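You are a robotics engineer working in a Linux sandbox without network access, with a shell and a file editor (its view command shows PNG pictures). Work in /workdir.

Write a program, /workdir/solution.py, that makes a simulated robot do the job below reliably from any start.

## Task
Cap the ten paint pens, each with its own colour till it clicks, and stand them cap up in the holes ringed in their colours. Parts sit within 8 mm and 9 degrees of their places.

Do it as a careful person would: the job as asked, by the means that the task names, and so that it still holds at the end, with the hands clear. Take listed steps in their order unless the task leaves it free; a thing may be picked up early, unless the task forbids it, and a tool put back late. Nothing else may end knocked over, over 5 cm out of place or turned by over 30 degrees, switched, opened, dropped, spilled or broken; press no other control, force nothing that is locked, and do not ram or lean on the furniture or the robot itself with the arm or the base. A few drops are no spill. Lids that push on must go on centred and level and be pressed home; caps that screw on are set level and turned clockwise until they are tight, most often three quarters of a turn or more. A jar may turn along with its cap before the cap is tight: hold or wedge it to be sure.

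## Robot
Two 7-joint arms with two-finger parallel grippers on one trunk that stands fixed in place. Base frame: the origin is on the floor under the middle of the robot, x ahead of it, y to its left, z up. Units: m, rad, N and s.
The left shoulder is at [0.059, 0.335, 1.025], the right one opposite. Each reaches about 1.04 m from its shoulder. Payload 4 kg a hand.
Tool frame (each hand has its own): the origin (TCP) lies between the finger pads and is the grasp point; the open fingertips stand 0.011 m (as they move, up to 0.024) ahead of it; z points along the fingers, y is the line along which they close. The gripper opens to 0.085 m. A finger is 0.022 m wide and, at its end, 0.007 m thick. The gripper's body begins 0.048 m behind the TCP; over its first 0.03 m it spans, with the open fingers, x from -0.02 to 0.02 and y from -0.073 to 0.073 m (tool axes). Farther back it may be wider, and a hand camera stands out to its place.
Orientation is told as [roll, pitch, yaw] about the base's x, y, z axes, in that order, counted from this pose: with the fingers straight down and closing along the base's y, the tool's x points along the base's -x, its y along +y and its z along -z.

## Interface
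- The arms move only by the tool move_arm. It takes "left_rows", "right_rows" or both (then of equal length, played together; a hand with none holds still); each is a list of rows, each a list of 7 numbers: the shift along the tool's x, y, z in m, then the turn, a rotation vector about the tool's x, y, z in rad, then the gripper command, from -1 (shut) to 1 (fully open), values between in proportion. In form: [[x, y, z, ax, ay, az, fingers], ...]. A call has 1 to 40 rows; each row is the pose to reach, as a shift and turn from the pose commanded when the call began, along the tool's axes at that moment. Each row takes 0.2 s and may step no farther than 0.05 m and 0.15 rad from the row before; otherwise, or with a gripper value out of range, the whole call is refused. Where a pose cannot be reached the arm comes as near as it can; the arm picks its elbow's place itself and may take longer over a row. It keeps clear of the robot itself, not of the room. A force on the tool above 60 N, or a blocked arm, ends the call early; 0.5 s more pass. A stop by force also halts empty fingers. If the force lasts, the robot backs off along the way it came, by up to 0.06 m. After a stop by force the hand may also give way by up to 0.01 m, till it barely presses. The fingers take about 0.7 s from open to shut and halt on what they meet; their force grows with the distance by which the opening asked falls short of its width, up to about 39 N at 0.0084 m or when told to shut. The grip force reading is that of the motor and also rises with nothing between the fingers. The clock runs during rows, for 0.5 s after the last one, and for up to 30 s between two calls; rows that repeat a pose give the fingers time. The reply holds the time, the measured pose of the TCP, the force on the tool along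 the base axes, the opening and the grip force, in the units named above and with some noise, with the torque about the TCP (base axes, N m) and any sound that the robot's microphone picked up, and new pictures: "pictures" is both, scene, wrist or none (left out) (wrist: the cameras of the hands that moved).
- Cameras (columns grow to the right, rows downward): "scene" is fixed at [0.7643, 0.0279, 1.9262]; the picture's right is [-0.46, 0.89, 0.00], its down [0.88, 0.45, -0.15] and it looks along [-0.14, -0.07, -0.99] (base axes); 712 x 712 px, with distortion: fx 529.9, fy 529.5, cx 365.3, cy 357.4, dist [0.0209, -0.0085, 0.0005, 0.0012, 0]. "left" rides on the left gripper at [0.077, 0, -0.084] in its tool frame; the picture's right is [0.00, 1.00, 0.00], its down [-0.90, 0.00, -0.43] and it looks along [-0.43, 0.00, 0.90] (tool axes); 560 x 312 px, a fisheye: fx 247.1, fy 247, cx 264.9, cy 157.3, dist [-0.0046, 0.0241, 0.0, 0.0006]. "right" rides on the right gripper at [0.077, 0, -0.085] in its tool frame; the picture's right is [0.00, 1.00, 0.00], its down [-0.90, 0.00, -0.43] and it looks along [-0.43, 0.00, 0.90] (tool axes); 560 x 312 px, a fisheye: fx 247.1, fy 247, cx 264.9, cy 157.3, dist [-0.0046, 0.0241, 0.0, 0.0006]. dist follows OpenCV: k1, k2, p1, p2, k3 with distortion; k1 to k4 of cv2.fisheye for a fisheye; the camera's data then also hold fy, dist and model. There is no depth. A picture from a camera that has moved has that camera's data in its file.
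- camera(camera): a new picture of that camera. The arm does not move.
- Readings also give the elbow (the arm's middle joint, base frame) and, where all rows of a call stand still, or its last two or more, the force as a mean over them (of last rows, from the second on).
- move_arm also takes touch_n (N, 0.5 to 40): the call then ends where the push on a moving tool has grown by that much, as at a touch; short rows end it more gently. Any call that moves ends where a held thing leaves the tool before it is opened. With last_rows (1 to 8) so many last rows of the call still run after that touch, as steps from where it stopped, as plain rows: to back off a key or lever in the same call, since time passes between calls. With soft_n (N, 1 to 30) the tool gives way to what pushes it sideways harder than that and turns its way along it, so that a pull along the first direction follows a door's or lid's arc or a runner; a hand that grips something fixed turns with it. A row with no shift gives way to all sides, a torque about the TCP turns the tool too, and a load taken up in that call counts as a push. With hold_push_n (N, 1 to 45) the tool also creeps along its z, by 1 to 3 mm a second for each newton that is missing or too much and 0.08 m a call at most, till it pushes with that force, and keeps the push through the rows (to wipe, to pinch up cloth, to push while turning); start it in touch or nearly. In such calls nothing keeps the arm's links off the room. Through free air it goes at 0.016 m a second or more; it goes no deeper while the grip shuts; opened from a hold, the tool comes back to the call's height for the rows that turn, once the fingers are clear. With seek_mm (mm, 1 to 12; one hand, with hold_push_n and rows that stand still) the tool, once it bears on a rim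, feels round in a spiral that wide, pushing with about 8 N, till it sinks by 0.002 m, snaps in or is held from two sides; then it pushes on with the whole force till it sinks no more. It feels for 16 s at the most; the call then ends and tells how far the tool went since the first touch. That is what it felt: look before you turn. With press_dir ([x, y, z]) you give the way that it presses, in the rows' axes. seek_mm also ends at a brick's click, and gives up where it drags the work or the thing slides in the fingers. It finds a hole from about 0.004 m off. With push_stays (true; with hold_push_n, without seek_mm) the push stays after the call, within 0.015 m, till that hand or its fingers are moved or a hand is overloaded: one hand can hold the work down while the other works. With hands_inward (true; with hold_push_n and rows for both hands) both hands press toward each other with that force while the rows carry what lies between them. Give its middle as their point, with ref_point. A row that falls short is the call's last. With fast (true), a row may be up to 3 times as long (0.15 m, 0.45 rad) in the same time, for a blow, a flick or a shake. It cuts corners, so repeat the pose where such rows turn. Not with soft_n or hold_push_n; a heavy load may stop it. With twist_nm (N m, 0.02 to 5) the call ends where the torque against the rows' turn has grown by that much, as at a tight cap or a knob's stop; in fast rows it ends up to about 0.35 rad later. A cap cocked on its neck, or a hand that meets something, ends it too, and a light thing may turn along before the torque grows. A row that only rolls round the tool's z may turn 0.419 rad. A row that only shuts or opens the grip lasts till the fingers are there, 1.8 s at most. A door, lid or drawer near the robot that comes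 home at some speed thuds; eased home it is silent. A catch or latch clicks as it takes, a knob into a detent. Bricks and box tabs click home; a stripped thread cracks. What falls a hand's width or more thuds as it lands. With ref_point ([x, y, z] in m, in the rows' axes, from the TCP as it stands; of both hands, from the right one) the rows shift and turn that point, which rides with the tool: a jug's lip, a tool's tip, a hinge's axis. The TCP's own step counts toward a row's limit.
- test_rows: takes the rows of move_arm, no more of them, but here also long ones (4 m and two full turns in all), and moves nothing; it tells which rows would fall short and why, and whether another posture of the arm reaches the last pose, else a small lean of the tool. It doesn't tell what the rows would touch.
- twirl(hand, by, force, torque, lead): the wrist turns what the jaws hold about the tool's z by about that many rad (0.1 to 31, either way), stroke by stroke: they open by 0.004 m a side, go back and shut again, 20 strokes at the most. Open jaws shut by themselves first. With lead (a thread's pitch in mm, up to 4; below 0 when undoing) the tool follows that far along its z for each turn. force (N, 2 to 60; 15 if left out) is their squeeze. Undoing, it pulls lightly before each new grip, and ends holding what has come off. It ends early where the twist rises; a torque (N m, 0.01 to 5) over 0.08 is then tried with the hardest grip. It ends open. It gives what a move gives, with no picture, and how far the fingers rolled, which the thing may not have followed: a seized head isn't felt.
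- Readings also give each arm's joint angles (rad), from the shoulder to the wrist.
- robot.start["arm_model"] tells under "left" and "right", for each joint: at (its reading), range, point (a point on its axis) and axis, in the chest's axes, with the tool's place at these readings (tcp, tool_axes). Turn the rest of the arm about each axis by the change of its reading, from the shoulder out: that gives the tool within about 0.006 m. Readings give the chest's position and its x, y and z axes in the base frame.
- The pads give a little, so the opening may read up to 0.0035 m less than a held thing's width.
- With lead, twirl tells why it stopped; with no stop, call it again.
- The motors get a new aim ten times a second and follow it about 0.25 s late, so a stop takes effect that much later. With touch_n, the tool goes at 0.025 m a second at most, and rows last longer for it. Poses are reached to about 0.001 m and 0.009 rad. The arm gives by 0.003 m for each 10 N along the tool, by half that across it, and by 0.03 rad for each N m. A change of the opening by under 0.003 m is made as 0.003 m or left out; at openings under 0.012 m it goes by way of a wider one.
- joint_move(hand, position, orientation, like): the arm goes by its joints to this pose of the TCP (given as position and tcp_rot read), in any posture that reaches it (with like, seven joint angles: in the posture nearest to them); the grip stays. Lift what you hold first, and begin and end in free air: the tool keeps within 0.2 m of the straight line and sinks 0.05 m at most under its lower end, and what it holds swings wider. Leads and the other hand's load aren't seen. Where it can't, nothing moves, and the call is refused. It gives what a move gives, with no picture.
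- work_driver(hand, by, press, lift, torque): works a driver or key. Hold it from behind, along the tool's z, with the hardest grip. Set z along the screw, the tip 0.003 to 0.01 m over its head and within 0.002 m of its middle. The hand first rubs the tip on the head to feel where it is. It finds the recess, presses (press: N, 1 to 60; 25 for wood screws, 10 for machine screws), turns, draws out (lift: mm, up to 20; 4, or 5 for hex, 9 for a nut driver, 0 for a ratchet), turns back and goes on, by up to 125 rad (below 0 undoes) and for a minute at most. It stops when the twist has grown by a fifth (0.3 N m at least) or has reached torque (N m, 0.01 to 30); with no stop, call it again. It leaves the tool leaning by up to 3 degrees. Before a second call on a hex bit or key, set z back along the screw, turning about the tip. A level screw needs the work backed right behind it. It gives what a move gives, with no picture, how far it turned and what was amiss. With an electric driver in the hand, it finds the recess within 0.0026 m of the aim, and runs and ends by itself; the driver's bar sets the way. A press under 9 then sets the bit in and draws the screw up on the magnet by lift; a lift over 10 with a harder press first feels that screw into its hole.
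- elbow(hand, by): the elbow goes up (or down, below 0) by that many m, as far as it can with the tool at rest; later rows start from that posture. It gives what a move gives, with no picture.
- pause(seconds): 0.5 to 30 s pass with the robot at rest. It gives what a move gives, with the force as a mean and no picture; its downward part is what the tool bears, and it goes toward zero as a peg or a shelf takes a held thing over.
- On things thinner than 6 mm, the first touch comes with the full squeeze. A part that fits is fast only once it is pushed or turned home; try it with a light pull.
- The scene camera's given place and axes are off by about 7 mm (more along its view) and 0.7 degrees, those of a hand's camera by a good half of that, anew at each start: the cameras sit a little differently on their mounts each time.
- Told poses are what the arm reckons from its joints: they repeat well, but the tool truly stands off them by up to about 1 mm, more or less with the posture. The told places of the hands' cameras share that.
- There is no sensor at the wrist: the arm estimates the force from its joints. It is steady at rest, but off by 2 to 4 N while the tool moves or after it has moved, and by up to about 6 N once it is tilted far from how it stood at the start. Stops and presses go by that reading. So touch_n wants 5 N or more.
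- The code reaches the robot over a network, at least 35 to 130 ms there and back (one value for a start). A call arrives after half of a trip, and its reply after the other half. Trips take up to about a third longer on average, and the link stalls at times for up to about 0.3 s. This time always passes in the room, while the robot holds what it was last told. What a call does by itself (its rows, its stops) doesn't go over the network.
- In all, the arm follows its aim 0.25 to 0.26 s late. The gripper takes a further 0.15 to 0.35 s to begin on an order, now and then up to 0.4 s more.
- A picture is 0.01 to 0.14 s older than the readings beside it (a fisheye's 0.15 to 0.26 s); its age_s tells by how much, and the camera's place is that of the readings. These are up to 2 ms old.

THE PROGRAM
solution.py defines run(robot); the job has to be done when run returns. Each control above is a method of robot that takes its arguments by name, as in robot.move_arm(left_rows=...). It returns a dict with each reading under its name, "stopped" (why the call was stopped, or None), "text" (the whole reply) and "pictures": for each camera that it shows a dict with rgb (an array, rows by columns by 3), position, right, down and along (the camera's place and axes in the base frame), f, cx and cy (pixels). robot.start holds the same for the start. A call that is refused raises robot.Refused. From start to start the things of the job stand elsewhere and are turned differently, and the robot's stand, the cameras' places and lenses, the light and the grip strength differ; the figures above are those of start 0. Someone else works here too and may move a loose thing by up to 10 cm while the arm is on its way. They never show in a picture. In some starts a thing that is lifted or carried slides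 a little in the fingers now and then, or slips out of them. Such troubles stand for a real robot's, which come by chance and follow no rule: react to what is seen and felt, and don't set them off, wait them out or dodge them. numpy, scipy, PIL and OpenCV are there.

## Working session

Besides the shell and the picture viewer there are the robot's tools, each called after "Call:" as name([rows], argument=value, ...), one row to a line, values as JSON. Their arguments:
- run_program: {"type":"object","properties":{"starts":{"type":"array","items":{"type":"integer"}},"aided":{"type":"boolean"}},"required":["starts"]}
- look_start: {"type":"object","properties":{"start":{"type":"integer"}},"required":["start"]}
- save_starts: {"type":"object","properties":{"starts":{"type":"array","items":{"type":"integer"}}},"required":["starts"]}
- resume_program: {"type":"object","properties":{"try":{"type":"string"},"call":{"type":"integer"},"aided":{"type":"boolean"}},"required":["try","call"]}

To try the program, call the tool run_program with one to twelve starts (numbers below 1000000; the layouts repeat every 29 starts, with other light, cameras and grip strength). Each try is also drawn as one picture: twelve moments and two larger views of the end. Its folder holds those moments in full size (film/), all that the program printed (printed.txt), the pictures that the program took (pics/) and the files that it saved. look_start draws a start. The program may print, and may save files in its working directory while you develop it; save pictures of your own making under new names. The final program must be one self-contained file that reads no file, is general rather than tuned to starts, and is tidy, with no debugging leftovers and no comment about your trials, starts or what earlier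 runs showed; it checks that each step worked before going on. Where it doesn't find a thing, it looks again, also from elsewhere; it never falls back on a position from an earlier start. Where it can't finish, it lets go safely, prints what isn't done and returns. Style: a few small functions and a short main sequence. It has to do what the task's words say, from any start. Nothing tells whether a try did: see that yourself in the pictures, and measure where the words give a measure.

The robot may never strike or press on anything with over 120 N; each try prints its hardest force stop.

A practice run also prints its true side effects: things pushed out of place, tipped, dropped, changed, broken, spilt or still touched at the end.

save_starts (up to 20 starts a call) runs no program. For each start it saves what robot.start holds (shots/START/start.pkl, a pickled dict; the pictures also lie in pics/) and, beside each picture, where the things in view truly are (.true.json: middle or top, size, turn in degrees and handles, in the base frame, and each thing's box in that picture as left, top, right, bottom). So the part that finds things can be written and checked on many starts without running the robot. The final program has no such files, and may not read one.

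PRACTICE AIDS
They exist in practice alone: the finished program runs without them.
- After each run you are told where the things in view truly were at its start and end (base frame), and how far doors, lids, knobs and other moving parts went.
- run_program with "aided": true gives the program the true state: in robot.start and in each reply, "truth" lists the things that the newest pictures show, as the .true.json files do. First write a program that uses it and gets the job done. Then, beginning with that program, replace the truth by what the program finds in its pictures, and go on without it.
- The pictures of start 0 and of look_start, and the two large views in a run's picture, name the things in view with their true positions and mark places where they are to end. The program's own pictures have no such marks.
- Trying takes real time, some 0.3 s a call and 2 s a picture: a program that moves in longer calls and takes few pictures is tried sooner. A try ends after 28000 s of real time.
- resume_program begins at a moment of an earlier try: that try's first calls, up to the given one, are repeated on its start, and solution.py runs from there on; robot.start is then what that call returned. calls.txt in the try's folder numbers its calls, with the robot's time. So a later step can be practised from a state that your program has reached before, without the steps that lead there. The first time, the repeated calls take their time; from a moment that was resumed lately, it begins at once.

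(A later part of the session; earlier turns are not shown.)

Call:
run_program(starts=[13,15,19,20,24,25,26,27,11,4], aided=true)

```text
start 13: the program crashed; ended at 0 s after 1 calls; force stops 0; side effects: none; picture: runs/008_start13/film.png
truly, at the start (base frame, m): pen stand middle [0.627, 0.112, 0.781], turned -79.0 degrees; red paint pen middle [0.573, 0.355, 0.781], turned -90.0 degrees; orange paint pen middle [0.599, -0.131, 0.781], turned -97.0 degrees; yellow paint pen middle [0.573, 0.423, 0.781], turned -90.0 degrees; green paint pen middle [0.573, 0.287, 0.781], turned -90.0 degrees; teal paint pen middle [0.591, -0.199, 0.781], turned -97.0 degrees; blue paint pen middle [0.595, -0.165, 0.781], turned -97.0 degrees; purple paint pen middle [0.573, 0.389, 0.781], turned -90.0 degrees; pink paint pen middle [0.603, -0.098, 0.781], turned -97.0 degrees; brown paint pen middle [0.587, -0.233, 0.781], turned -97.0 degrees; black paint pen middle [0.573, 0.321, 0.781], turned -90.0 degrees; red pen cap middle [0.507, -0.261, 0.774], turned -7.0 degrees; orange pen cap middle [0.612, -0.312, 0.786], turned -97.0 degrees; yellow pen cap middle [0.468, 0.329, 0.768], turned -11.0 degrees; green pen cap middle [0.585, -0.272, 0.786], turned -97.0 degrees; teal pen cap middle [0.684, 0.289, 0.768], turned 144.0 degrees
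truly, at the end (base frame, m): pen stand middle [0.627, 0.112, 0.781], turned -79.0 degrees; red paint pen middle [0.573, 0.355, 0.781], turned -90.0 degrees; orange paint pen middle [0.599, -0.131, 0.781], turned -97.0 degrees; yellow paint pen middle [0.573, 0.423, 0.781], turned -90.0 degrees; green paint pen middle [0.573, 0.287, 0.781], turned -90.0 degrees; teal paint pen middle [0.591, -0.199, 0.781], turned -97.0 degrees; blue paint pen middle [0.595, -0.165, 0.781], turned -97.0 degrees; purple paint pen middle [0.573, 0.389, 0.781], turned -90.0 degrees; pink paint pen middle [0.603, -0.098, 0.781], turned -97.0 degrees; brown paint pen middle [0.587, -0.233, 0.781], turned -97.0 degrees; black paint pen middle [0.573, 0.321, 0.781], turned -90.0 degrees; red pen cap middle [0.507, -0.261, 0.774], turned -7.0 degrees; orange pen cap middle [0.612, -0.312, 0.786], turned -97.0 degrees; yellow pen cap middle [0.468, 0.329, 0.768], turned -11.0 degrees; green pen cap middle [0.585, -0.272, 0.786], turned -97.0 degrees; teal pen cap middle [0.684, 0.289, 0.768], turned 144.0 degrees
1798287518.192331
Traceback (most recent call last):
  File "solution.py", line 112, in run
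    b.mv2(**{h:aim(S,0.19,-70*s,tilt,(tw-50)*s) for h,s in SIDE.items()}); both('calib')
    ~~~~~^^^^^^^^^^^^^^^^^^^^^^^^^^^^^^^^^^^^^^^^^^^^^^^^^^^^^^^^^^^^^^^^
  File "solution.py", line 101, in mv2
    t=time.time();t0=s.r['time']; s.r=s.robot.move_arm(**rows)
                                      ~~~~~~~~~~~~~~~~^^^^^^^^
Refused: the rows must be a list of 1 to 40 entries

start 15: the program crashed; ended at 0 s after 1 calls; force stops 0; side effects: none; picture: runs/008_start15/film.png
truly, at the start (base frame, m): pen stand middle [0.706, 0.062, 0.783], turned 156.0 degrees; red paint pen middle [0.673, 0.305, 0.781], turned -90.0 degrees; orange paint pen middle [0.673, -0.171, 0.781], turned -90.0 degrees; yellow paint pen middle [0.673, 0.373, 0.781], turned -90.0 degrees; green paint pen middle [0.673, 0.237, 0.781], turned -90.0 degrees; teal paint pen middle [0.673, -0.239, 0.781], turned -90.0 degrees; blue paint pen middle [0.673, -0.205, 0.781], turned -90.0 degrees; purple paint pen middle [0.673, 0.339, 0.781], turned -90.0 degrees; pink paint pen middle [0.673, -0.137, 0.781], turned -90.0 degrees; brown paint pen middle [0.673, -0.273, 0.781], turned -90.0 degrees; black paint pen middle [0.673, 0.271, 0.781], turned -90.0 degrees; red pen cap middle [0.635, -0.359, 0.786], turned 118.0 degrees; orange pen cap middle [0.746, -0.342, 0.774], turned -25.0 degrees; yellow pen cap middle [0.568, 0.25, 0.768], turned 14.0 degrees; green pen cap middle [0.563, -0.314, 0.768], turned -138.0 degrees; teal pen cap middle [0.57, 0.294, 0.768], turned 179.0 degrees
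truly, at the end (base frame, m): pen stand middle [0.706, 0.062, 0.783], turned 156.0 degrees; red paint pen middle [0.673, 0.305, 0.781], turned -90.0 degrees; orange paint pen middle [0.673, -0.171, 0.781], turned -90.0 degrees; yellow paint pen middle [0.673, 0.373, 0.781], turned -90.0 degrees; green paint pen middle [0.673, 0.237, 0.781], turned -90.0 degrees; teal paint pen middle [0.673, -0.239, 0.781], turned -90.0 degrees; blue paint pen middle [0.673, -0.205, 0.781], turned -90.0 degrees; purple paint pen middle [0.673, 0.339, 0.781], turned -90.0 degrees; pink paint pen middle [0.673, -0.137, 0.781], turned -90.0 degrees; brown paint pen middle [0.673, -0.273, 0.781], turned -90.0 degrees; black paint pen middle [0.673, 0.271, 0.781], turned -90.0 degrees; red pen cap middle [0.635, -0.359, 0.786], turned 118.0 degrees; orange pen cap middle [0.746, -0.342, 0.774], turned -25.0 degrees; yellow pen cap middle [0.568, 0.25, 0.768], turned 14.0 degrees; green pen cap middle [0.563, -0.314, 0.768], turned -138.0 degrees; teal pen cap middle [0.57, 0.294, 0.768], turned 179.0 degrees
1798287514.3204522
Traceback (most recent call last):
  File "solution.py", line 112, in run
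    b.mv2(**{h:aim(S,0.19,-70*s,tilt,(tw-50)*s) for h,s in SIDE.items()}); both('calib')
    ~~~~~^^^^^^^^^^^^^^^^^^^^^^^^^^^^^^^^^^^^^^^^^^^^^^^^^^^^^^^^^^^^^^^^
  File "solution.py", line 101, in mv2
    t=time.time();t0=s.r['time']; s.r=s.robot.move_arm(**rows)
                                      ~~~~~~~~~~~~~~~~^^^^^^^^
Refused: the rows must be a list of 1 to 40 entries

start 19: the program crashed; ended at 0 s after 1 calls; force stops 0; side effects: none; picture: runs/008_start19/film.png
truly, at the start (base frame, m): pen stand middle [0.717, 0.0, 0.781], turned -78.0 degrees; red paint pen middle [0.656, 0.272, 0.781], turned -88.0 degrees; orange paint pen middle [0.693, -0.221, 0.781], turned -90.0 degrees; yellow paint pen middle [0.654, 0.339, 0.781], turned -88.0 degrees; green paint pen middle [0.659, 0.204, 0.781], turned -88.0 degrees; teal paint pen middle [0.693, -0.289, 0.781], turned -90.0 degrees; blue paint pen middle [0.693, -0.255, 0.781], turned -90.0 degrees; purple paint pen middle [0.655, 0.305, 0.781], turned -88.0 degrees; pink paint pen middle [0.693, -0.187, 0.781], turned -90.0 degrees; brown paint pen middle [0.693, -0.323, 0.781], turned -90.0 degrees; black paint pen middle [0.658, 0.238, 0.781], turned -88.0 degrees; red pen cap middle [0.577, -0.353, 0.768], turned 37.0 degrees; orange pen cap middle [0.772, -0.352, 0.786], turned -80.0 degrees; yellow pen cap middle [0.72, 0.419, 0.774], turned -38.0 degrees; green pen cap middle [0.696, -0.407, 0.774], turned -107.0 degrees; teal pen cap middle [0.577, 0.405, 0.774], turned 8.0 degrees
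truly, at the end (base frame, m): pen stand middle [0.717, 0.0, 0.781], turned -78.0 degrees; red paint pen middle [0.656, 0.272, 0.781], turned -88.0 degrees; orange paint pen middle [0.693, -0.221, 0.781], turned -90.0 degrees; yellow paint pen middle [0.654, 0.339, 0.781], turned -88.0 degrees; green paint pen middle [0.659, 0.204, 0.781], turned -88.0 degrees; teal paint pen middle [0.693, -0.289, 0.781], turned -90.0 degrees; blue paint pen middle [0.693, -0.255, 0.781], turned -90.0 degrees; purple paint pen middle [0.655, 0.305, 0.781], turned -88.0 degrees; pink paint pen middle [0.693, -0.187, 0.781], turned -90.0 degrees; brown paint pen middle [0.693, -0.323, 0.781], turned -90.0 degrees; black paint pen middle [0.658, 0.238, 0.781], turned -88.0 degrees; red pen cap middle [0.577, -0.353, 0.768], turned 37.0 degrees; orange pen cap middle [0.772, -0.352, 0.786], turned -80.0 degrees; yellow pen cap middle [0.72, 0.419, 0.774], turned -38.0 degrees; green pen cap middle [0.696, -0.407, 0.774], turned -107.0 degrees; teal pen cap middle [0.577, 0.405, 0.774], turned 8.0 degrees
1798287459.5047085
Traceback (most recent call last):
  File "solution.py", line 112, in run
    b.mv2(**{h:aim(S,0.19,-70*s,tilt,(tw-50)*s) for h,s in SIDE.items()}); both('calib')
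    ~~~~~^^^^^^^^^^^^^^^^^^^^^^^^^^^^^^^^^^^^^^^^^^^^^^^^^^^^^^^^^^^^^^^^
  File "solution.py", line 101, in mv2
    t=time.time();t0=s.r['time']; s.r=s.robot.move_arm(**rows)
                                      ~~~~~~~~~~~~~~~~^^^^^^^^
Refused: the rows must be a list of 1 to 40 entries

start 20: the program crashed; ended at 0 s after 1 calls; force stops 0; side effects: none; picture: runs/008_start20/film.png
truly, at the start (base frame, m): pen stand middle [0.58, -0.061, 0.781], turned -97.0 degrees; red paint pen middle [0.573, 0.205, 0.781], turned -90.0 degrees; orange paint pen middle [0.573, -0.271, 0.781], turned -90.0 degrees; yellow paint pen middle [0.573, 0.273, 0.781], turned -90.0 degrees; green paint pen middle [0.573, 0.137, 0.781], turned -90.0 degrees; teal paint pen middle [0.573, -0.339, 0.781], turned -90.0 degrees; blue paint pen middle [0.573, -0.305, 0.781], turned -90.0 degrees; purple paint pen middle [0.573, 0.239, 0.781], turned -90.0 degrees; pink paint pen middle [0.573, -0.237, 0.781], turned -90.0 degrees; brown paint pen middle [0.573, -0.373, 0.781], turned -90.0 degrees; black paint pen middle [0.573, 0.171, 0.781], turned -90.0 degrees; red pen cap middle [0.65, -0.485, 0.768], turned -93.0 degrees; orange pen cap middle [0.533, -0.461, 0.774], turned -97.0 degrees; yellow pen cap middle [0.475, 0.183, 0.768], turned 1.0 degrees; green pen cap middle [0.675, -0.277, 0.768], turned 179.0 degrees; teal pen cap middle [0.679, 0.153, 0.768], turned 1.0 degrees
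truly, at the end (base frame, m): pen stand middle [0.58, -0.061, 0.781], turned -97.0 degrees; red paint pen middle [0.573, 0.205, 0.781], turned -90.0 degrees; orange paint pen middle [0.573, -0.271, 0.781], turned -90.0 degrees; yellow paint pen middle [0.573, 0.273, 0.781], turned -90.0 degrees; green paint pen middle [0.573, 0.137, 0.781], turned -90.0 degrees; teal paint pen middle [0.573, -0.339, 0.781], turned -90.0 degrees; blue paint pen middle [0.573, -0.305, 0.781], turned -90.0 degrees; purple paint pen middle [0.573, 0.239, 0.781], turned -90.0 degrees; pink paint pen middle [0.573, -0.237, 0.781], turned -90.0 degrees; brown paint pen middle [0.573, -0.373, 0.781], turned -90.0 degrees; black paint pen middle [0.573, 0.171, 0.781], turned -90.0 degrees; red pen cap middle [0.65, -0.485, 0.768], turned -93.0 degrees; orange pen cap middle [0.533, -0.461, 0.774], turned -97.0 degrees; yellow pen cap middle [0.475, 0.183, 0.768], turned 1.0 degrees; green pen cap middle [0.675, -0.277, 0.768], turned 179.0 degrees; teal pen cap middle [0.679, 0.153, 0.768], turned 1.0 degrees
1798287365.245189
Traceback (most recent call last):
  File "solution.py", line 112, in run
    b.mv2(**{h:aim(S,0.19,-70*s,tilt,(tw-50)*s) for h,s in SIDE.items()}); both('calib')
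    ~~~~~^^^^^^^^^^^^^^^^^^^^^^^^^^^^^^^^^^^^^^^^^^^^^^^^^^^^^^^^^^^^^^^^
  File "solution.py", line 101, in mv2
    t=time.time();t0=s.r['time']; s.r=s.robot.move_arm(**rows)
                                      ~~~~~~~~~~~~~~~~^^^^^^^^
Refused: the rows must be a list of 1 to 40 entries

start 24: the program crashed; ended at 0 s after 1 calls; force stops 0; side effects: none; picture: runs/008_start24/film.png
truly, at the start (base frame, m): pen stand middle [0.756, 0.042, 0.783], turned 3.0 degrees; red paint pen middle [0.723, 0.205, 0.781], turned -90.0 degrees; orange paint pen middle [0.704, -0.296, 0.781], turned -88.0 degrees; yellow paint pen middle [0.723, 0.273, 0.781], turned -90.0 degrees; green paint pen middle [0.723, 0.137, 0.781], turned -90.0 degrees; teal paint pen middle [0.707, -0.364, 0.781], turned -88.0 degrees; blue paint pen middle [0.706, -0.33, 0.781], turned -88.0 degrees; purple paint pen middle [0.723, 0.239, 0.781], turned -90.0 degrees; pink paint pen middle [0.703, -0.262, 0.781], turned -88.0 degrees; brown paint pen middle [0.709, -0.398, 0.781], turned -88.0 degrees; black paint pen middle [0.723, 0.171, 0.781], turned -90.0 degrees; red pen cap middle [0.652, -0.476, 0.774], turned -174.0 degrees; orange pen cap middle [0.746, -0.472, 0.786], turned -88.0 degrees; yellow pen cap middle [0.827, 0.367, 0.768], turned -176.0 degrees; green pen cap middle [0.779, -0.483, 0.774], turned -78.0 degrees; teal pen cap middle [0.648, 0.316, 0.786], turned 162.0 degrees
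truly, at the end (base frame, m): pen stand middle [0.756, 0.042, 0.783], turned 3.0 degrees; red paint pen middle [0.723, 0.205, 0.781], turned -90.0 degrees; orange paint pen middle [0.704, -0.296, 0.781], turned -88.0 degrees; yellow paint pen middle [0.723, 0.273, 0.781], turned -90.0 degrees; green paint pen middle [0.723, 0.137, 0.781], turned -90.0 degrees; teal paint pen middle [0.707, -0.364, 0.781], turned -88.0 degrees; blue paint pen middle [0.706, -0.33, 0.781], turned -88.0 degrees; purple paint pen middle [0.723, 0.239, 0.781], turned -90.0 degrees; pink paint pen middle [0.703, -0.262, 0.781], turned -88.0 degrees; brown paint pen middle [0.709, -0.398, 0.781], turned -88.0 degrees; black paint pen middle [0.723, 0.171, 0.781], turned -90.0 degrees; red pen cap middle [0.652, -0.476, 0.774], turned -174.0 degrees; orange pen cap middle [0.746, -0.472, 0.786], turned -88.0 degrees; yellow pen cap middle [0.827, 0.367, 0.768], turned -176.0 degrees; green pen cap middle [0.779, -0.483, 0.774], turned -78.0 degrees; teal pen cap middle [0.648, 0.316, 0.786], turned 162.0 degrees
1798287372.4429061
Traceback (most recent call last):
  File "solution.py", line 112, in run
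    b.mv2(**{h:aim(S,0.19,-70*s,tilt,(tw-50)*s) for h,s in SIDE.items()}); both('calib')
    ~~~~~^^^^^^^^^^^^^^^^^^^^^^^^^^^^^^^^^^^^^^^^^^^^^^^^^^^^^^^^^^^^^^^^
  File "solution.py", line 101, in mv2
    t=time.time();t0=s.r['time']; s.r=s.robot.move_arm(**rows)
                                      ~~~~~~~~~~~~~~~~^^^^^^^^
Refused: the rows must be a list of 1 to 40 entries

start 25: the program ran to its end; ended at 21 s after 19 calls; force stops 0; side effects: none; picture: runs/008_start25/film.png
truly, at the start (base frame, m): pen stand middle [0.726, -0.175, 0.781], turned -179.0 degrees; red paint pen middle [0.723, 0.155, 0.781], turned -90.0 degrees; orange paint pen middle [0.731, -0.308, 0.781], turned -85.0 degrees; yellow paint pen middle [0.723, 0.223, 0.781], turned -90.0 degrees; green paint pen middle [0.723, 0.087, 0.781], turned -90.0 degrees; teal paint pen middle [0.737, -0.375, 0.781], turned -85.0 degrees; blue paint pen middle [0.734, -0.341, 0.781], turned -85.0 degrees; purple paint pen middle [0.723, 0.189, 0.781], turned -90.0 degrees; pink paint pen middle [0.729, -0.274, 0.781], turned -85.0 degrees; brown paint pen middle [0.74, -0.409, 0.781], turned -85.0 degrees; black paint pen middle [0.723, 0.121, 0.781], turned -90.0 degrees; red pen cap middle [0.725, -0.449, 0.774], turned -159.0 degrees; orange pen cap middle [0.813, -0.534, 0.768], turned 91.0 degrees; yellow pen cap middle [0.626, 0.225, 0.768], turned -1.0 degrees; green pen cap middle [0.618, -0.479, 0.768], turned -39.0 degrees; teal pen cap middle [0.738, 0.297, 0.774], turned 144.0 degrees
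truly, at the end (base frame, m): pen stand middle [0.726, -0.175, 0.781], turned -179.0 degrees; red paint pen middle [0.723, 0.155, 0.781], turned -90.0 degrees; orange paint pen middle [0.731, -0.308, 0.781], turned -85.0 degrees; yellow paint pen middle [0.723, 0.223, 0.781], turned -90.0 degrees; green paint pen middle [0.723, 0.087, 0.781], turned -90.0 degrees; teal paint pen middle [0.737, -0.375, 0.781], turned -85.0 degrees; blue paint pen middle [0.734, -0.341, 0.781], turned -85.0 degrees; purple paint pen middle [0.723, 0.189, 0.781], turned -90.0 degrees; pink paint pen middle [0.729, -0.274, 0.781], turned -85.0 degrees; brown paint pen middle [0.74, -0.409, 0.781], turned -85.0 degrees; black paint pen middle [0.723, 0.121, 0.781], turned -90.0 degrees; red pen cap middle [0.725, -0.449, 0.774], turned -159.0 degrees; orange pen cap middle [0.813, -0.534, 0.768], turned 91.0 degrees; yellow pen cap middle [0.626, 0.225, 0.768], turned -1.0 degrees; green pen cap middle [0.618, -0.479, 0.768], turned -39.0 degrees; teal pen cap middle [0.738, 0.297, 0.774], turned 144.0 degrees
1798287360.2642384
mv2 11 real 6.9 sim 3.2 None
     left [-0.2 -0.   0.5] 0.002 [ 0.1   0.96 -0.75  1.01  0.23  0.85  2.76] [0.077, 0.983, -0.822, 1.004, 0.319, 0.864, 2.717]
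     right [ 0.1 -0.  -0.1] 0.006 [-0.17  0.76  0.05  1.21 -0.7   1.18 -2.48] [-0.363, 0.785, -0.328, 1.201, -0.417, 1.086, -2.651]
pic 0 calib left 4.1
pic 1 calib right 2.8
mv2 32 real 13.5 sim 7.4 None
     left [-0.1  0.1 -1.2] 0.004 [ 0.25  0.82 -0.16  1.23 -0.69  0.72  1.68] [0.066, 0.88, -0.553, 1.22, -0.216, 0.637, 1.384]
     right [-0.   0.6 -0.3] 0.008 [-0.3   0.79 -0.04  1.28 -0.79  1.15  2.21] [-0.799, 1.239, -1.452, 1.244, 0.646, 1.086, 1.299]
pic 2 calib left 4.8
pic 3 calib right 3.0
mv2 13 real 5.7 sim 3.6 None
     left [-0.3  0.4  0.2] 0.007 [ 0.37  0.88 -0.11  0.91 -0.37  0.97 -0.45] [0.421, 0.873, 0.01, 0.927, -0.489, 0.984, -0.394]
     right [-0.2 -0.   0.1] 0.003 [-0.18  0.75 -0.04  1.17 -0.57  1.17  0.2 ] [-0.569, 0.941, -0.958, 1.148, 0.236, 1.084, -0.298]
pic 4 calib left 3.3
pic 5 calib right 2.9
mv2 7 real 4.2 sim 2.6 None
     left [ 1.1 -0.7  0.4] 0.003 [ 0.19  0.53 -0.03  1.46  0.12  0.81 -0.28] [0.37, 0.536, 0.26, 1.463, -0.099, 0.817, -0.113]
     right [-0.3  0.5 -0.9] 0.002 [-0.15  0.54  0.02  1.44 -0.09  0.82  0.22] [-0.606, 0.672, -0.784, 1.415, 0.574, 0.911, -0.265]
pic 6 survey left 5.5
pic 7 survey right 3.2
pic 8 survey scene 3.0
mv2 4 real 3.1 sim 1.9 None
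     left [-0.4  0.9  0.5] 0.005 [ 0.08  0.83  0.    1.37  0.06  0.51 -0.13] [0.164, 0.827, 0.159, 1.379, -0.178, 0.508, 0.059]
     right [-0.2 -0.1  1.2] 0.002 [-0.24  0.88 -0.    1.25 -0.18  0.59  0.37] [-0.555, 0.993, -0.67, 1.232, 0.723, 0.689, -0.22]
pic 9 close left 3.1
pic 10 close right 2.4
mv2 5 real 3.4 sim 2.0 None
     left [-0.2 -0.1 -1.4] 0.006 [ 0.1   0.81 -0.02  1.28  0.01  1.05  0.4 ] [0.131, 0.805, 0.035, 1.281, -0.024, 1.058, 0.426]
     right [ 0.3  0.2 -1.4] 0.005 [-0.19  0.85  0.03  1.19 -0.02  1.1   0.75] [-0.557, 0.993, -0.806, 1.169, 0.696, 1.244, 0.298]
pic 11 close left 2.5
pic 12 close right 3.4
1798287441.2052581

start 26: the program crashed; ended at 0 s after 1 calls; force stops 0; side effects: none; picture: runs/008_start26/film.png
truly, at the start (base frame, m): pen stand middle [0.583, -0.02, 0.781], turned 27.0 degrees; red paint pen middle [0.59, 0.224, 0.781], turned -86.0 degrees; orange paint pen middle [0.573, -0.221, 0.781], turned -90.0 degrees; yellow paint pen middle [0.585, 0.292, 0.781], turned -86.0 degrees; green paint pen middle [0.594, 0.156, 0.781], turned -86.0 degrees; teal paint pen middle [0.573, -0.289, 0.781], turned -90.0 degrees; blue paint pen middle [0.573, -0.255, 0.781], turned -90.0 degrees; purple paint pen middle [0.587, 0.258, 0.781], turned -86.0 degrees; pink paint pen middle [0.573, -0.187, 0.781], turned -90.0 degrees; brown paint pen middle [0.573, -0.323, 0.781], turned -90.0 degrees; black paint pen middle [0.592, 0.19, 0.781], turned -86.0 degrees; red pen cap middle [0.594, -0.397, 0.774], turned -9.0 degrees; orange pen cap middle [0.69, -0.417, 0.768], turned 89.0 degrees; yellow pen cap middle [0.473, 0.325, 0.768], turned -13.0 degrees; green pen cap middle [0.586, -0.434, 0.768],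 turned -90.0 degrees; teal pen cap middle [0.52, 0.328, 0.786], turned -86.0 degrees
truly, at the end (base frame, m): pen stand middle [0.583, -0.02, 0.781], turned 27.0 degrees; red paint pen middle [0.59, 0.224, 0.781], turned -86.0 degrees; orange paint pen middle [0.573, -0.221, 0.781], turned -90.0 degrees; yellow paint pen middle [0.585, 0.292, 0.781], turned -86.0 degrees; green paint pen middle [0.594, 0.156, 0.781], turned -86.0 degrees; teal paint pen middle [0.573, -0.289, 0.781], turned -90.0 degrees; blue paint pen middle [0.573, -0.255, 0.781], turned -90.0 degrees; purple paint pen middle [0.587, 0.258, 0.781], turned -86.0 degrees; pink paint pen middle [0.573, -0.187, 0.781], turned -90.0 degrees; brown paint pen middle [0.573, -0.323, 0.781], turned -90.0 degrees; black paint pen middle [0.592, 0.19, 0.781], turned -86.0 degrees; red pen cap middle [0.594, -0.397, 0.774], turned -9.0 degrees; orange pen cap middle [0.69, -0.417, 0.768], turned 89.0 degrees; yellow pen cap middle [0.473, 0.325, 0.768], turned -13.0 degrees; green pen cap middle [0.586, -0.434, 0.768], turned -90.0 degrees; teal pen cap middle [0.52, 0.328, 0.786], turned -86.0 degrees
1798287444.6623113
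Traceback (most recent call last):
  File "solution.py", line 112, in run
    b.mv2(**{h:aim(S,0.19,-70*s,tilt,(tw-50)*s) for h,s in SIDE.items()}); both('calib')
    ~~~~~^^^^^^^^^^^^^^^^^^^^^^^^^^^^^^^^^^^^^^^^^^^^^^^^^^^^^^^^^^^^^^^^
  File "solution.py", line 101, in mv2
    t=time.time();t0=s.r['time']; s.r=s.robot.move_arm(**rows)
                                      ~~~~~~~~~~~~~~~~^^^^^^^^
Refused: the rows must be a list of 1 to 40 entries

start 27: the program crashed; ended at 0 s after 1 calls; force stops 0; side effects: none; picture: runs/008_start27/film.png
truly, at the start (base frame, m): pen stand middle [0.656, 0.06, 0.781], turned 51.0 degrees; red paint pen middle [0.626, 0.3, 0.781], turned -91.0 degrees; orange paint pen middle [0.622, -0.151, 0.781], turned -92.0 degrees; yellow paint pen middle [0.626, 0.368, 0.781], turned -91.0 degrees; green paint pen middle [0.625, 0.232, 0.781], turned -91.0 degrees; teal paint pen middle [0.619, -0.219, 0.781], turned -92.0 degrees; blue paint pen middle [0.62, -0.185, 0.781], turned -92.0 degrees; purple paint pen middle [0.626, 0.334, 0.781], turned -91.0 degrees; pink paint pen middle [0.623, -0.117, 0.781], turned -92.0 degrees; brown paint pen middle [0.618, -0.253, 0.781], turned -92.0 degrees; black paint pen middle [0.625, 0.266, 0.781], turned -91.0 degrees; red pen cap middle [0.494, -0.216, 0.768], turned -38.0 degrees; orange pen cap middle [0.722, -0.377, 0.768], turned -47.0 degrees; yellow pen cap middle [0.629, 0.408, 0.786], turned -91.0 degrees; green pen cap middle [0.666, -0.335, 0.774], turned 125.0 degrees; teal pen cap middle [0.515, 0.274, 0.768], turned 177.0 degrees
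truly, at the end (base frame, m): pen stand middle [0.656, 0.06, 0.781], turned 51.0 degrees; red paint pen middle [0.626, 0.3, 0.781], turned -91.0 degrees; orange paint pen middle [0.622, -0.151, 0.781], turned -92.0 degrees; yellow paint pen middle [0.626, 0.368, 0.781], turned -91.0 degrees; green paint pen middle [0.625, 0.232, 0.781], turned -91.0 degrees; teal paint pen middle [0.619, -0.219, 0.781], turned -92.0 degrees; blue paint pen middle [0.62, -0.185, 0.781], turned -92.0 degrees; purple paint pen middle [0.626, 0.334, 0.781], turned -91.0 degrees; pink paint pen middle [0.623, -0.117, 0.781], turned -92.0 degrees; brown paint pen middle [0.618, -0.253, 0.781], turned -92.0 degrees; black paint pen middle [0.625, 0.266, 0.781], turned -91.0 degrees; red pen cap middle [0.494, -0.216, 0.768], turned -38.0 degrees; orange pen cap middle [0.722, -0.377, 0.768], turned -47.0 degrees; yellow pen cap middle [0.629, 0.408, 0.786], turned -91.0 degrees; green pen cap middle [0.666, -0.335, 0.774], turned 125.0 degrees; teal pen cap middle [0.515, 0.274, 0.768], turned 177.0 degrees
1798287454.3528073
Traceback (most recent call last):
  File "solution.py", line 112, in run
    b.mv2(**{h:aim(S,0.19,-70*s,tilt,(tw-50)*s) for h,s in SIDE.items()}); both('calib')
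    ~~~~~^^^^^^^^^^^^^^^^^^^^^^^^^^^^^^^^^^^^^^^^^^^^^^^^^^^^^^^^^^^^^^^^
  File "solution.py", line 101, in mv2
    t=time.time();t0=s.r['time']; s.r=s.robot.move_arm(**rows)
                                      ~~~~~~~~~~~~~~~~^^^^^^^^
Refused: the rows must be a list of 1 to 40 entries

start 11: the program crashed; ended at 0 s after 1 calls; force stops 0; side effects: none; picture: runs/008_start11/film.png
truly, at the start (base frame, m): pen stand middle [0.649, 0.156, 0.782], turned 162.0 degrees; red paint pen middle [0.623, 0.355, 0.781], turned -90.0 degrees; orange paint pen middle [0.608, -0.123, 0.781], turned -78.0 degrees; yellow paint pen middle [0.623, 0.423, 0.781], turned -90.0 degrees; green paint pen middle [0.623, 0.287, 0.781], turned -90.0 degrees; teal paint pen middle [0.622, -0.19, 0.781], turned -78.0 degrees; blue paint pen middle [0.615, -0.156, 0.781], turned -78.0 degrees; purple paint pen middle [0.623, 0.389, 0.781], turned -90.0 degrees; pink paint pen middle [0.601, -0.09, 0.781], turned -78.0 degrees; brown paint pen middle [0.629, -0.223, 0.781], turned -78.0 degrees; black paint pen middle [0.623, 0.321, 0.781], turned -90.0 degrees; red pen cap middle [0.572, -0.314, 0.774], turned 17.0 degrees; orange pen cap middle [0.678, -0.29, 0.786], turned -78.0 degrees; yellow pen cap middle [0.743, 0.447, 0.768], turned 163.0 degrees; green pen cap middle [0.605, -0.432, 0.768], turned 10.0 degrees; teal pen cap middle [0.561, 0.504, 0.774], turned -104.0 degrees
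truly, at the end (base frame, m): pen stand middle [0.649, 0.156, 0.782], turned 162.0 degrees; red paint pen middle [0.623, 0.355, 0.781], turned -90.0 degrees; orange paint pen middle [0.608, -0.123, 0.781], turned -78.0 degrees; yellow paint pen middle [0.623, 0.423, 0.781], turned -90.0 degrees; green paint pen middle [0.623, 0.287, 0.781], turned -90.0 degrees; teal paint pen middle [0.622, -0.19, 0.781], turned -78.0 degrees; blue paint pen middle [0.615, -0.156, 0.781], turned -78.0 degrees; purple paint pen middle [0.623, 0.389, 0.781], turned -90.0 degrees; pink paint pen middle [0.601, -0.09, 0.781], turned -78.0 degrees; brown paint pen middle [0.629, -0.223, 0.781], turned -78.0 degrees; black paint pen middle [0.623, 0.321, 0.781], turned -90.0 degrees; red pen cap middle [0.572, -0.314, 0.774], turned 17.0 degrees; orange pen cap middle [0.678, -0.29, 0.786], turned -78.0 degrees; yellow pen cap middle [0.743, 0.447, 0.768], turned 163.0 degrees; green pen cap middle [0.605, -0.432, 0.768], turned 10.0 degrees; teal pen cap middle [0.561, 0.504, 0.774], turned -104.0 degrees
1798287362.6238418
Traceback (most recent call last):
  File "solution.py", line 112, in run
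    b.mv2(**{h:aim(S,0.19,-70*s,tilt,(tw-50)*s) for h,s in SIDE.items()}); both('calib')
    ~~~~~^^^^^^^^^^^^^^^^^^^^^^^^^^^^^^^^^^^^^^^^^^^^^^^^^^^^^^^^^^^^^^^^
  File "solution.py", line 101, in mv2
    t=time.time();t0=s.r['time']; s.r=s.robot.move_arm(**rows)
                                      ~~~~~~~~~~~~~~~~^^^^^^^^
Refused: the rows must be a list of 1 to 40 entries

start 4: the program crashed; ended at 0 s after 1 calls; force stops 0; side effects: none; picture: runs/008_start4/film.png
truly, at the start (base frame, m): pen stand middle [0.636, -0.036, 0.781], turned 3.0 degrees; red paint pen middle [0.604, 0.296, 0.781], turned -90.0 degrees; orange paint pen middle [0.629, -0.199, 0.781], turned -84.0 degrees; yellow paint pen middle [0.604, 0.364, 0.781], turned -90.0 degrees; green paint pen middle [0.605, 0.228, 0.781], turned -90.0 degrees; teal paint pen middle [0.636, -0.267, 0.781], turned -84.0 degrees; blue paint pen middle [0.633, -0.233, 0.781], turned -84.0 degrees; purple paint pen middle [0.604, 0.33, 0.781], turned -90.0 degrees; pink paint pen middle [0.625, -0.165, 0.781], turned -84.0 degrees; brown paint pen middle [0.64, -0.301, 0.781], turned -84.0 degrees; black paint pen middle [0.605, 0.262, 0.781], turned -90.0 degrees; red pen cap middle [0.525, -0.224, 0.768], turned -7.0 degrees; orange pen cap middle [0.595, -0.489, 0.768], turned -121.0 degrees; yellow pen cap middle [0.678, 0.436, 0.774], turned -16.0 degrees; green pen cap middle [0.717, -0.366, 0.774], turned -13.0 degrees; teal pen cap middle [0.542, 0.403, 0.786], turned -90.0 degrees
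truly, at the end (base frame, m): pen stand middle [0.636, -0.036, 0.781], turned 3.0 degrees; red paint pen middle [0.604, 0.296, 0.781], turned -90.0 degrees; orange paint pen middle [0.629, -0.199, 0.781], turned -84.0 degrees; yellow paint pen middle [0.604, 0.364, 0.781], turned -90.0 degrees; green paint pen middle [0.605, 0.228, 0.781], turned -90.0 degrees; teal paint pen middle [0.636, -0.267, 0.781], turned -84.0 degrees; blue paint pen middle [0.633, -0.233, 0.781], turned -84.0 degrees; purple paint pen middle [0.604, 0.33, 0.781], turned -90.0 degrees; pink paint pen middle [0.625, -0.165, 0.781], turned -84.0 degrees; brown paint pen middle [0.64, -0.301, 0.781], turned -84.0 degrees; black paint pen middle [0.605, 0.262, 0.781], turned -90.0 degrees; red pen cap middle [0.525, -0.224, 0.768], turned -7.0 degrees; orange pen cap middle [0.595, -0.489, 0.768], turned -121.0 degrees; yellow pen cap middle [0.678, 0.436, 0.774], turned -16.0 degrees; green pen cap middle [0.717, -0.366, 0.774], turned -13.0 degrees; teal pen cap middle [0.542, 0.403, 0.786], turned -90.0 degrees
1798287447.8104703
Traceback (most recent call last):
  File "solution.py", line 112, in run
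    b.mv2(**{h:aim(S,0.19,-70*s,tilt,(tw-50)*s) for h,s in SIDE.items()}); both('calib')
    ~~~~~^^^^^^^^^^^^^^^^^^^^^^^^^^^^^^^^^^^^^^^^^^^^^^^^^^^^^^^^^^^^^^^^
  File "solution.py", line 101, in mv2
    t=time.time();t0=s.r['time']; s.r=s.robot.move_arm(**rows)
                                      ~~~~~~~~~~~~~~~~^^^^^^^^
Refused: the rows must be a list of 1 to 40 entries
```

```bash
cd /workdir; ls; ls runs; cat base.py kin.py exp.py exp2.py util.py show.py
```

```text
base.py
cols.pkl
exp.py
exp2.py
kin.py
model.py
pics
runs
shots
show.py
solution.py
start0
t1.py
t2.py
t3.py
t4.py
util.py
v
003_start27
004_start0
005_start0
006_start0
007_start0
008_start11
008_start13
008_start15
008_start19
008_start20
008_start24
008_start25
008_start26
008_start27
008_start4
import time, pickle
import numpy as np
from scipy.spatial.transform import Rotation as Rot
DOWN=np.diag([-1.,1,-1])
def pose(r,h): return np.array(r[h+'_position']), Rot.from_euler('xyz',r[h+'_tcp_rot']).as_matrix()@DOWN
def ori(yaw=0,pitch=0,roll=0): return Rot.from_euler('xyz',[roll,pitch,yaw],degrees=True).as_matrix()@DOWN
class Bot:
    def __init__(s,robot):
        s.robot=robot; s.r=robot.start; s.g={h:s.r[h+'_grip_width']/0.0425-1 for h in('left','right')}; s.log=[]
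        s.g={h:min(1,v) if v>-0.3 else -1 for h,v in s.g.items()}
    def rows(s,h,p,R,n):
        p0,R0=pose(s.r,h); d=R0.T@(np.array(p)-p0); w=Rot.from_matrix(R0.T@R).as_rotvec()
        return [[*(d*k/n),*(w*k/n),s.g[h]] for k in range(1,n+1)]
    def go(s,step=0.045,**kw):
        T={h:kw.pop(h) for h in('left','right') if h in kw}
        n=1
        for h,(p,R) in T.items():
            p0,R0=pose(s.r,h)
            n=max(n,int(np.ceil(np.linalg.norm(np.array(p)-p0)/step)),int(np.ceil(Rot.from_matrix(R0.T@R).magnitude()/0.14)))
        t=time.time()
        s.r=s.robot.move_arm(**{h+'_rows':s.rows(h,*T[h],n) for h in T},**kw)
        print('go',n,'real %.1f'%(time.time()-t),'t',s.r['time'],s.r['stopped'],[(h,np.round((pose(s.r,h)[0]-T[h][0])*1e3,1).tolist(),round(Rot.from_matrix(pose(s.r,h)[1].T@T[h][1]).magnitude(),4),s.r[h+'_joint angles'],s.r[h+'_contact_force']) for h in T])
        return s.r
    def grip(s,h,w):
        s.g[h]=w/0.0425-1
        s.r=s.robot.move_arm(**{h+'_rows':[[0,0,0,0,0,0,s.g[h]]]})
        print('grip',h,w,s.r[h+'_grip_width'],s.r[h+'_grasp_force'],s.r['time'])
    def pic(s,c,tag=''):
        t=time.time(); r=s.robot.camera(camera=c); s.log.append((tag,c,r,{k:v for k,v in s.r.items() if k!='pictures'})); print('pic',len(s.log)-1,tag,c,'%.1f'%(time.time()-t))
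        return r
    def save(s): pickle.dump(s.log,open('log.pkl','wb'))
def unit(v): return np.asarray(v,float)/np.linalg.norm(v)
def turn(axis,a): return Rot.from_rotvec(np.asarray(axis,float)*a).as_matrix()
def frame(p,R):
    T=np.eye(4);T[:3,:3]=R;T[:3,3]=p;return T
REST=np.array([0,.7,0,1.3,0,1.1,0])
class Arm:
    def __init__(s,m,chest):
        s.at,s.range,s.point,s.axis=(np.array(m[k]) for k in('at','range','point','axis'))
        s.point=s.point+chest; s.tcp=np.array(m['tcp'])+chest; s.axes=np.array(m['tool_axes']).T
        s.axis/=np.linalg.norm(s.axis,axis=1)[:,None]
    def fk(s,q):
        R=np.eye(3);t=np.zeros(3);P=[];A=[]
        for Ri,p,a in zip(Rot.from_rotvec(s.axis*(q-s.at)[:,None]).as_matrix(),s.point,s.axis):
            P.append(R@p+t);A.append(R@a)
            t=t+R@(p-Ri@p);R=R@Ri
        p=R@s.tcp+t
        return p,R@s.axes,np.vstack([np.cross(A,p-np.array(P)).T,np.array(A).T]),np.array(P)
    def ik(s,p,R):
        q=REST.copy()
        for i in range(60):
            tp,tR,J,_=s.fk(q)
            e=np.r_[p-tp,Rot.from_matrix(R@tR.T).as_rotvec()]
            pull=-(q-REST)*[0.1,0,0.3,0,0.05,0,0]; pull[6]=-np.sign(q[6])*max(0,abs(q[6])-2.4)
            Ji=J.T@np.linalg.inv(J@J.T+1e-4*np.eye(6))
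            dq=Ji@e+(pull-Ji@(J@pull))*(i<50)
            if i==0: q[6]+=e[3:]@J[3:,6]
            else: q+=dq*min(1,0.5/np.abs(dq).max())
            q[6]=(q[6]+np.pi)%(2*np.pi)-np.pi
        return q,np.linalg.norm(e)
def along(c,a,y):
    a=unit(a);y=unit(y-a*(a@y));return frame(c,np.c_[a,y,np.cross(a,y)])
inv=np.linalg.inv
def sh(x=0,y=0,z=0): return frame([x,y,z],np.eye(3))
def rt(ax,a): return frame([0,0,0],turn(ax,a))
np.set_printoptions(suppress=True,precision=3,linewidth=150)
class B2(Bot):
    def __init__(s,robot,model):
        super().__init__(robot)
        s.arms={h:Arm(model[h],np.array([0,0,1.0248])) for h in('left','right')}
    def here(s,h): return frame(*pose(s.r,h))
    def mv(s,h,X,**kw):
        A=s.here(h); q,e=s.arms[h].ik(X[:3,3],X[:3,:3]); q0=s.r[h+'_joint angles']
        D=inv(A)@X; z=D[:3,2]; ax=np.cross([0,0,1],z); sw=ax/(np.linalg.norm(ax)+1e-12)*np.arccos(np.clip(z[2],-1,1))
        Tw=turn(sw,-1)@D[:3,:3]; tw=np.arctan2(Tw[1,0],Tw[0,0])
        want=(q[6]-q0[6])*(1 if h=='left' else -1)
        if not kw.pop('near',False): tw+=2*np.pi*np.round((want-tw)/(2*np.pi))
        n=int(max(1,np.ceil(np.linalg.norm(D[:3,3])/kw.pop('step',.048)),np.ceil(np.hypot(np.linalg.norm(sw),tw)/.145)))
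        rows=[[*(D[:3,3]*k/n),*Rot.from_matrix(turn(sw,k/n)@turn([0,0,1],tw*k/n)).as_rotvec(),s.g[h]] for k in range(1,n+1)]
        t=time.time();t0=s.r['time']
        s.r=s.robot.move_arm(**{h+'_rows':rows},**kw); E=inv(X)@s.here(h)
        print('mv',h,n,'tw %.2f real %.1f sim %.1f'%(tw,time.time()-t,s.r['time']-t0),s.r['stopped'],E[:3,3]*1e3,round(Rot.from_matrix(E[:3,:3]).magnitude(),3),'ik',q.round(2),'q',s.r[h+'_joint angles'],'F',s.r['left_contact_force'],s.r['right_contact_force'],{k:v for k,v in s.r.items() if 'sound' in k or 'hear' in k or 'click' in str(v) and k!='text'})
    def tr(s,r,*names):
        for t in r['truth']:
            if t['name'] in names: print('   ',t)
SIDE={'left':1,'right':-1}
def aim(target,dist,az,tilt,twist):
    az,tilt,twist=np.radians([az,tilt,twist])
    R=turn([0,0,1],az)@turn([0,1,0],-tilt)@np.diag([1.,-1,-1])@turn([0,0,1],twist)
    return frame(np.array(target)-dist*R[:,2],R)
class B3(B2):
    def mv2(s,hold=1,**G):
        P={};n=1
        for h,X in G.items():
            A=s.here(h); q,e=s.arms[h].ik(X[:3,3],X[:3,:3]); q0=s.r[h+'_joint angles']
            D=inv(A)@X; z=D[:3,2]; ax=np.cross([0,0,1],z); sw=ax/(np.linalg.norm(ax)+1e-12)*np.arccos(np.clip(z[2],-1,1))
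            Tw=turn(sw,-1)@D[:3,:3]; tw=np.arctan2(Tw[1,0],Tw[0,0])
            tw+=2*np.pi*np.round(((q[6]-q0[6])*SIDE[h]-tw)/(2*np.pi))
            n=int(max(n,np.ceil(np.linalg.norm(D[:3,3])/.048),np.ceil(np.hypot(np.linalg.norm(sw),tw)/.145))); P[h]=D,sw,tw,q
        rows={h+'_rows':[[*(D[:3,3]*k/n),*Rot.from_matrix(turn(sw,k/n)@turn([0,0,1],tw*k/n)).as_rotvec(),s.g[h]] for k in [*range(1,n+1)]+[n]*hold] for h,(D,sw,tw,q) in P.items()}
        t=time.time();t0=s.r['time']; s.r=s.robot.move_arm(**rows)
        print('mv2',n,'real %.1f sim %.1f'%(time.time()-t,s.r['time']-t0),s.r['stopped'])
        for h,X in G.items():
            E=inv(X)@s.here(h); print('    ',h,(E[:3,3]*1e3).round(1),round(Rot.from_matrix(E[:3,:3]).magnitude(),3),P[h][3].round(2),s.r[h+'_joint angles'])
import pickle, json, cv2, numpy as np
def load(s): return pickle.load(open(f'shots/{s}/start.pkl','rb'))
def truth(s):
    T={}
    for c in ['scene','left','right']:
        for t in json.load(open(f'shots/{s}/pics/000_{c}.true.json'))['things']:
            T[t['name']]=t
    return T
def project(p,P):
    d=np.asarray(P,float)-np.asarray(p['position'])
    x,y,z=d@np.asarray(p['right']),d@np.asarray(p['down']),d@np.asarray(p['along'])
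    k=p['dist']
    if p['model']=='fisheye':
        r=np.hypot(x,y)+1e-12; t=np.arctan2(r,z); t2=t*t
        td=t*(1+t2*(k[0]+t2*(k[1]+t2*(k[2]+t2*k[3]))))
        u,v=x/r*td,y/r*td
    else:
        a,b=x/z,y/z; r2=a*a+b*b; s=1+r2*(k[0]+r2*(k[1]+r2*k[4]))
        u=a*s+2*k[2]*a*b+k[3]*(r2+2*a*a); v=b*s+k[2]*(r2+2*b*b)+2*k[3]*a*b
    return np.stack([p['cx']+p['f']*u,p['cy']+p['fy']*v],-1)
def ortho(p,z,x0,x1,y0,y1,res):
    # rows: x decreasing; cols: y decreasing
    xs=np.arange(x1,x0,-res); ys=np.arange(y1,y0,-res)
    X,Y=np.meshgrid(xs,ys,indexing='ij')
    uv=project(p,np.stack([X,Y,np.full_like(X,z)],-1)).astype(np.float32)
    return cv2.remap(p['rgb'],uv[...,0],uv[...,1],cv2.INTER_CUBIC)
import sys,pickle,cv2,numpy as np
def sheet(ims,name,cols=2,scale=1.7):
    ims=[cv2.resize(np.ascontiguousarray(i[...,::-1]),None,fx=scale,fy=scale,interpolation=cv2.INTER_CUBIC) for i in ims]
    H=max(i.shape[0] for i in ims);W=max(i.shape[1] for i in ims)
    ims=[cv2.copyMakeBorder(i,0,H-i.shape[0],0,W-i.shape[1],0) for i in ims]
    while len(ims)%cols: ims.append(ims[0]*0)
    cv2.imwrite(name,np.vstack([np.hstack(ims[i:i+cols]) for i in range(0,len(ims),cols)]))
if __name__=='__main__':
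    L=pickle.load(open(sys.argv[1]+'/log.pkl','rb'))
    sheet([L[int(i)][2]['pictures'][L[int(i)][1]]['rgb'] for i in sys.argv[3:]],sys.argv[2])
```

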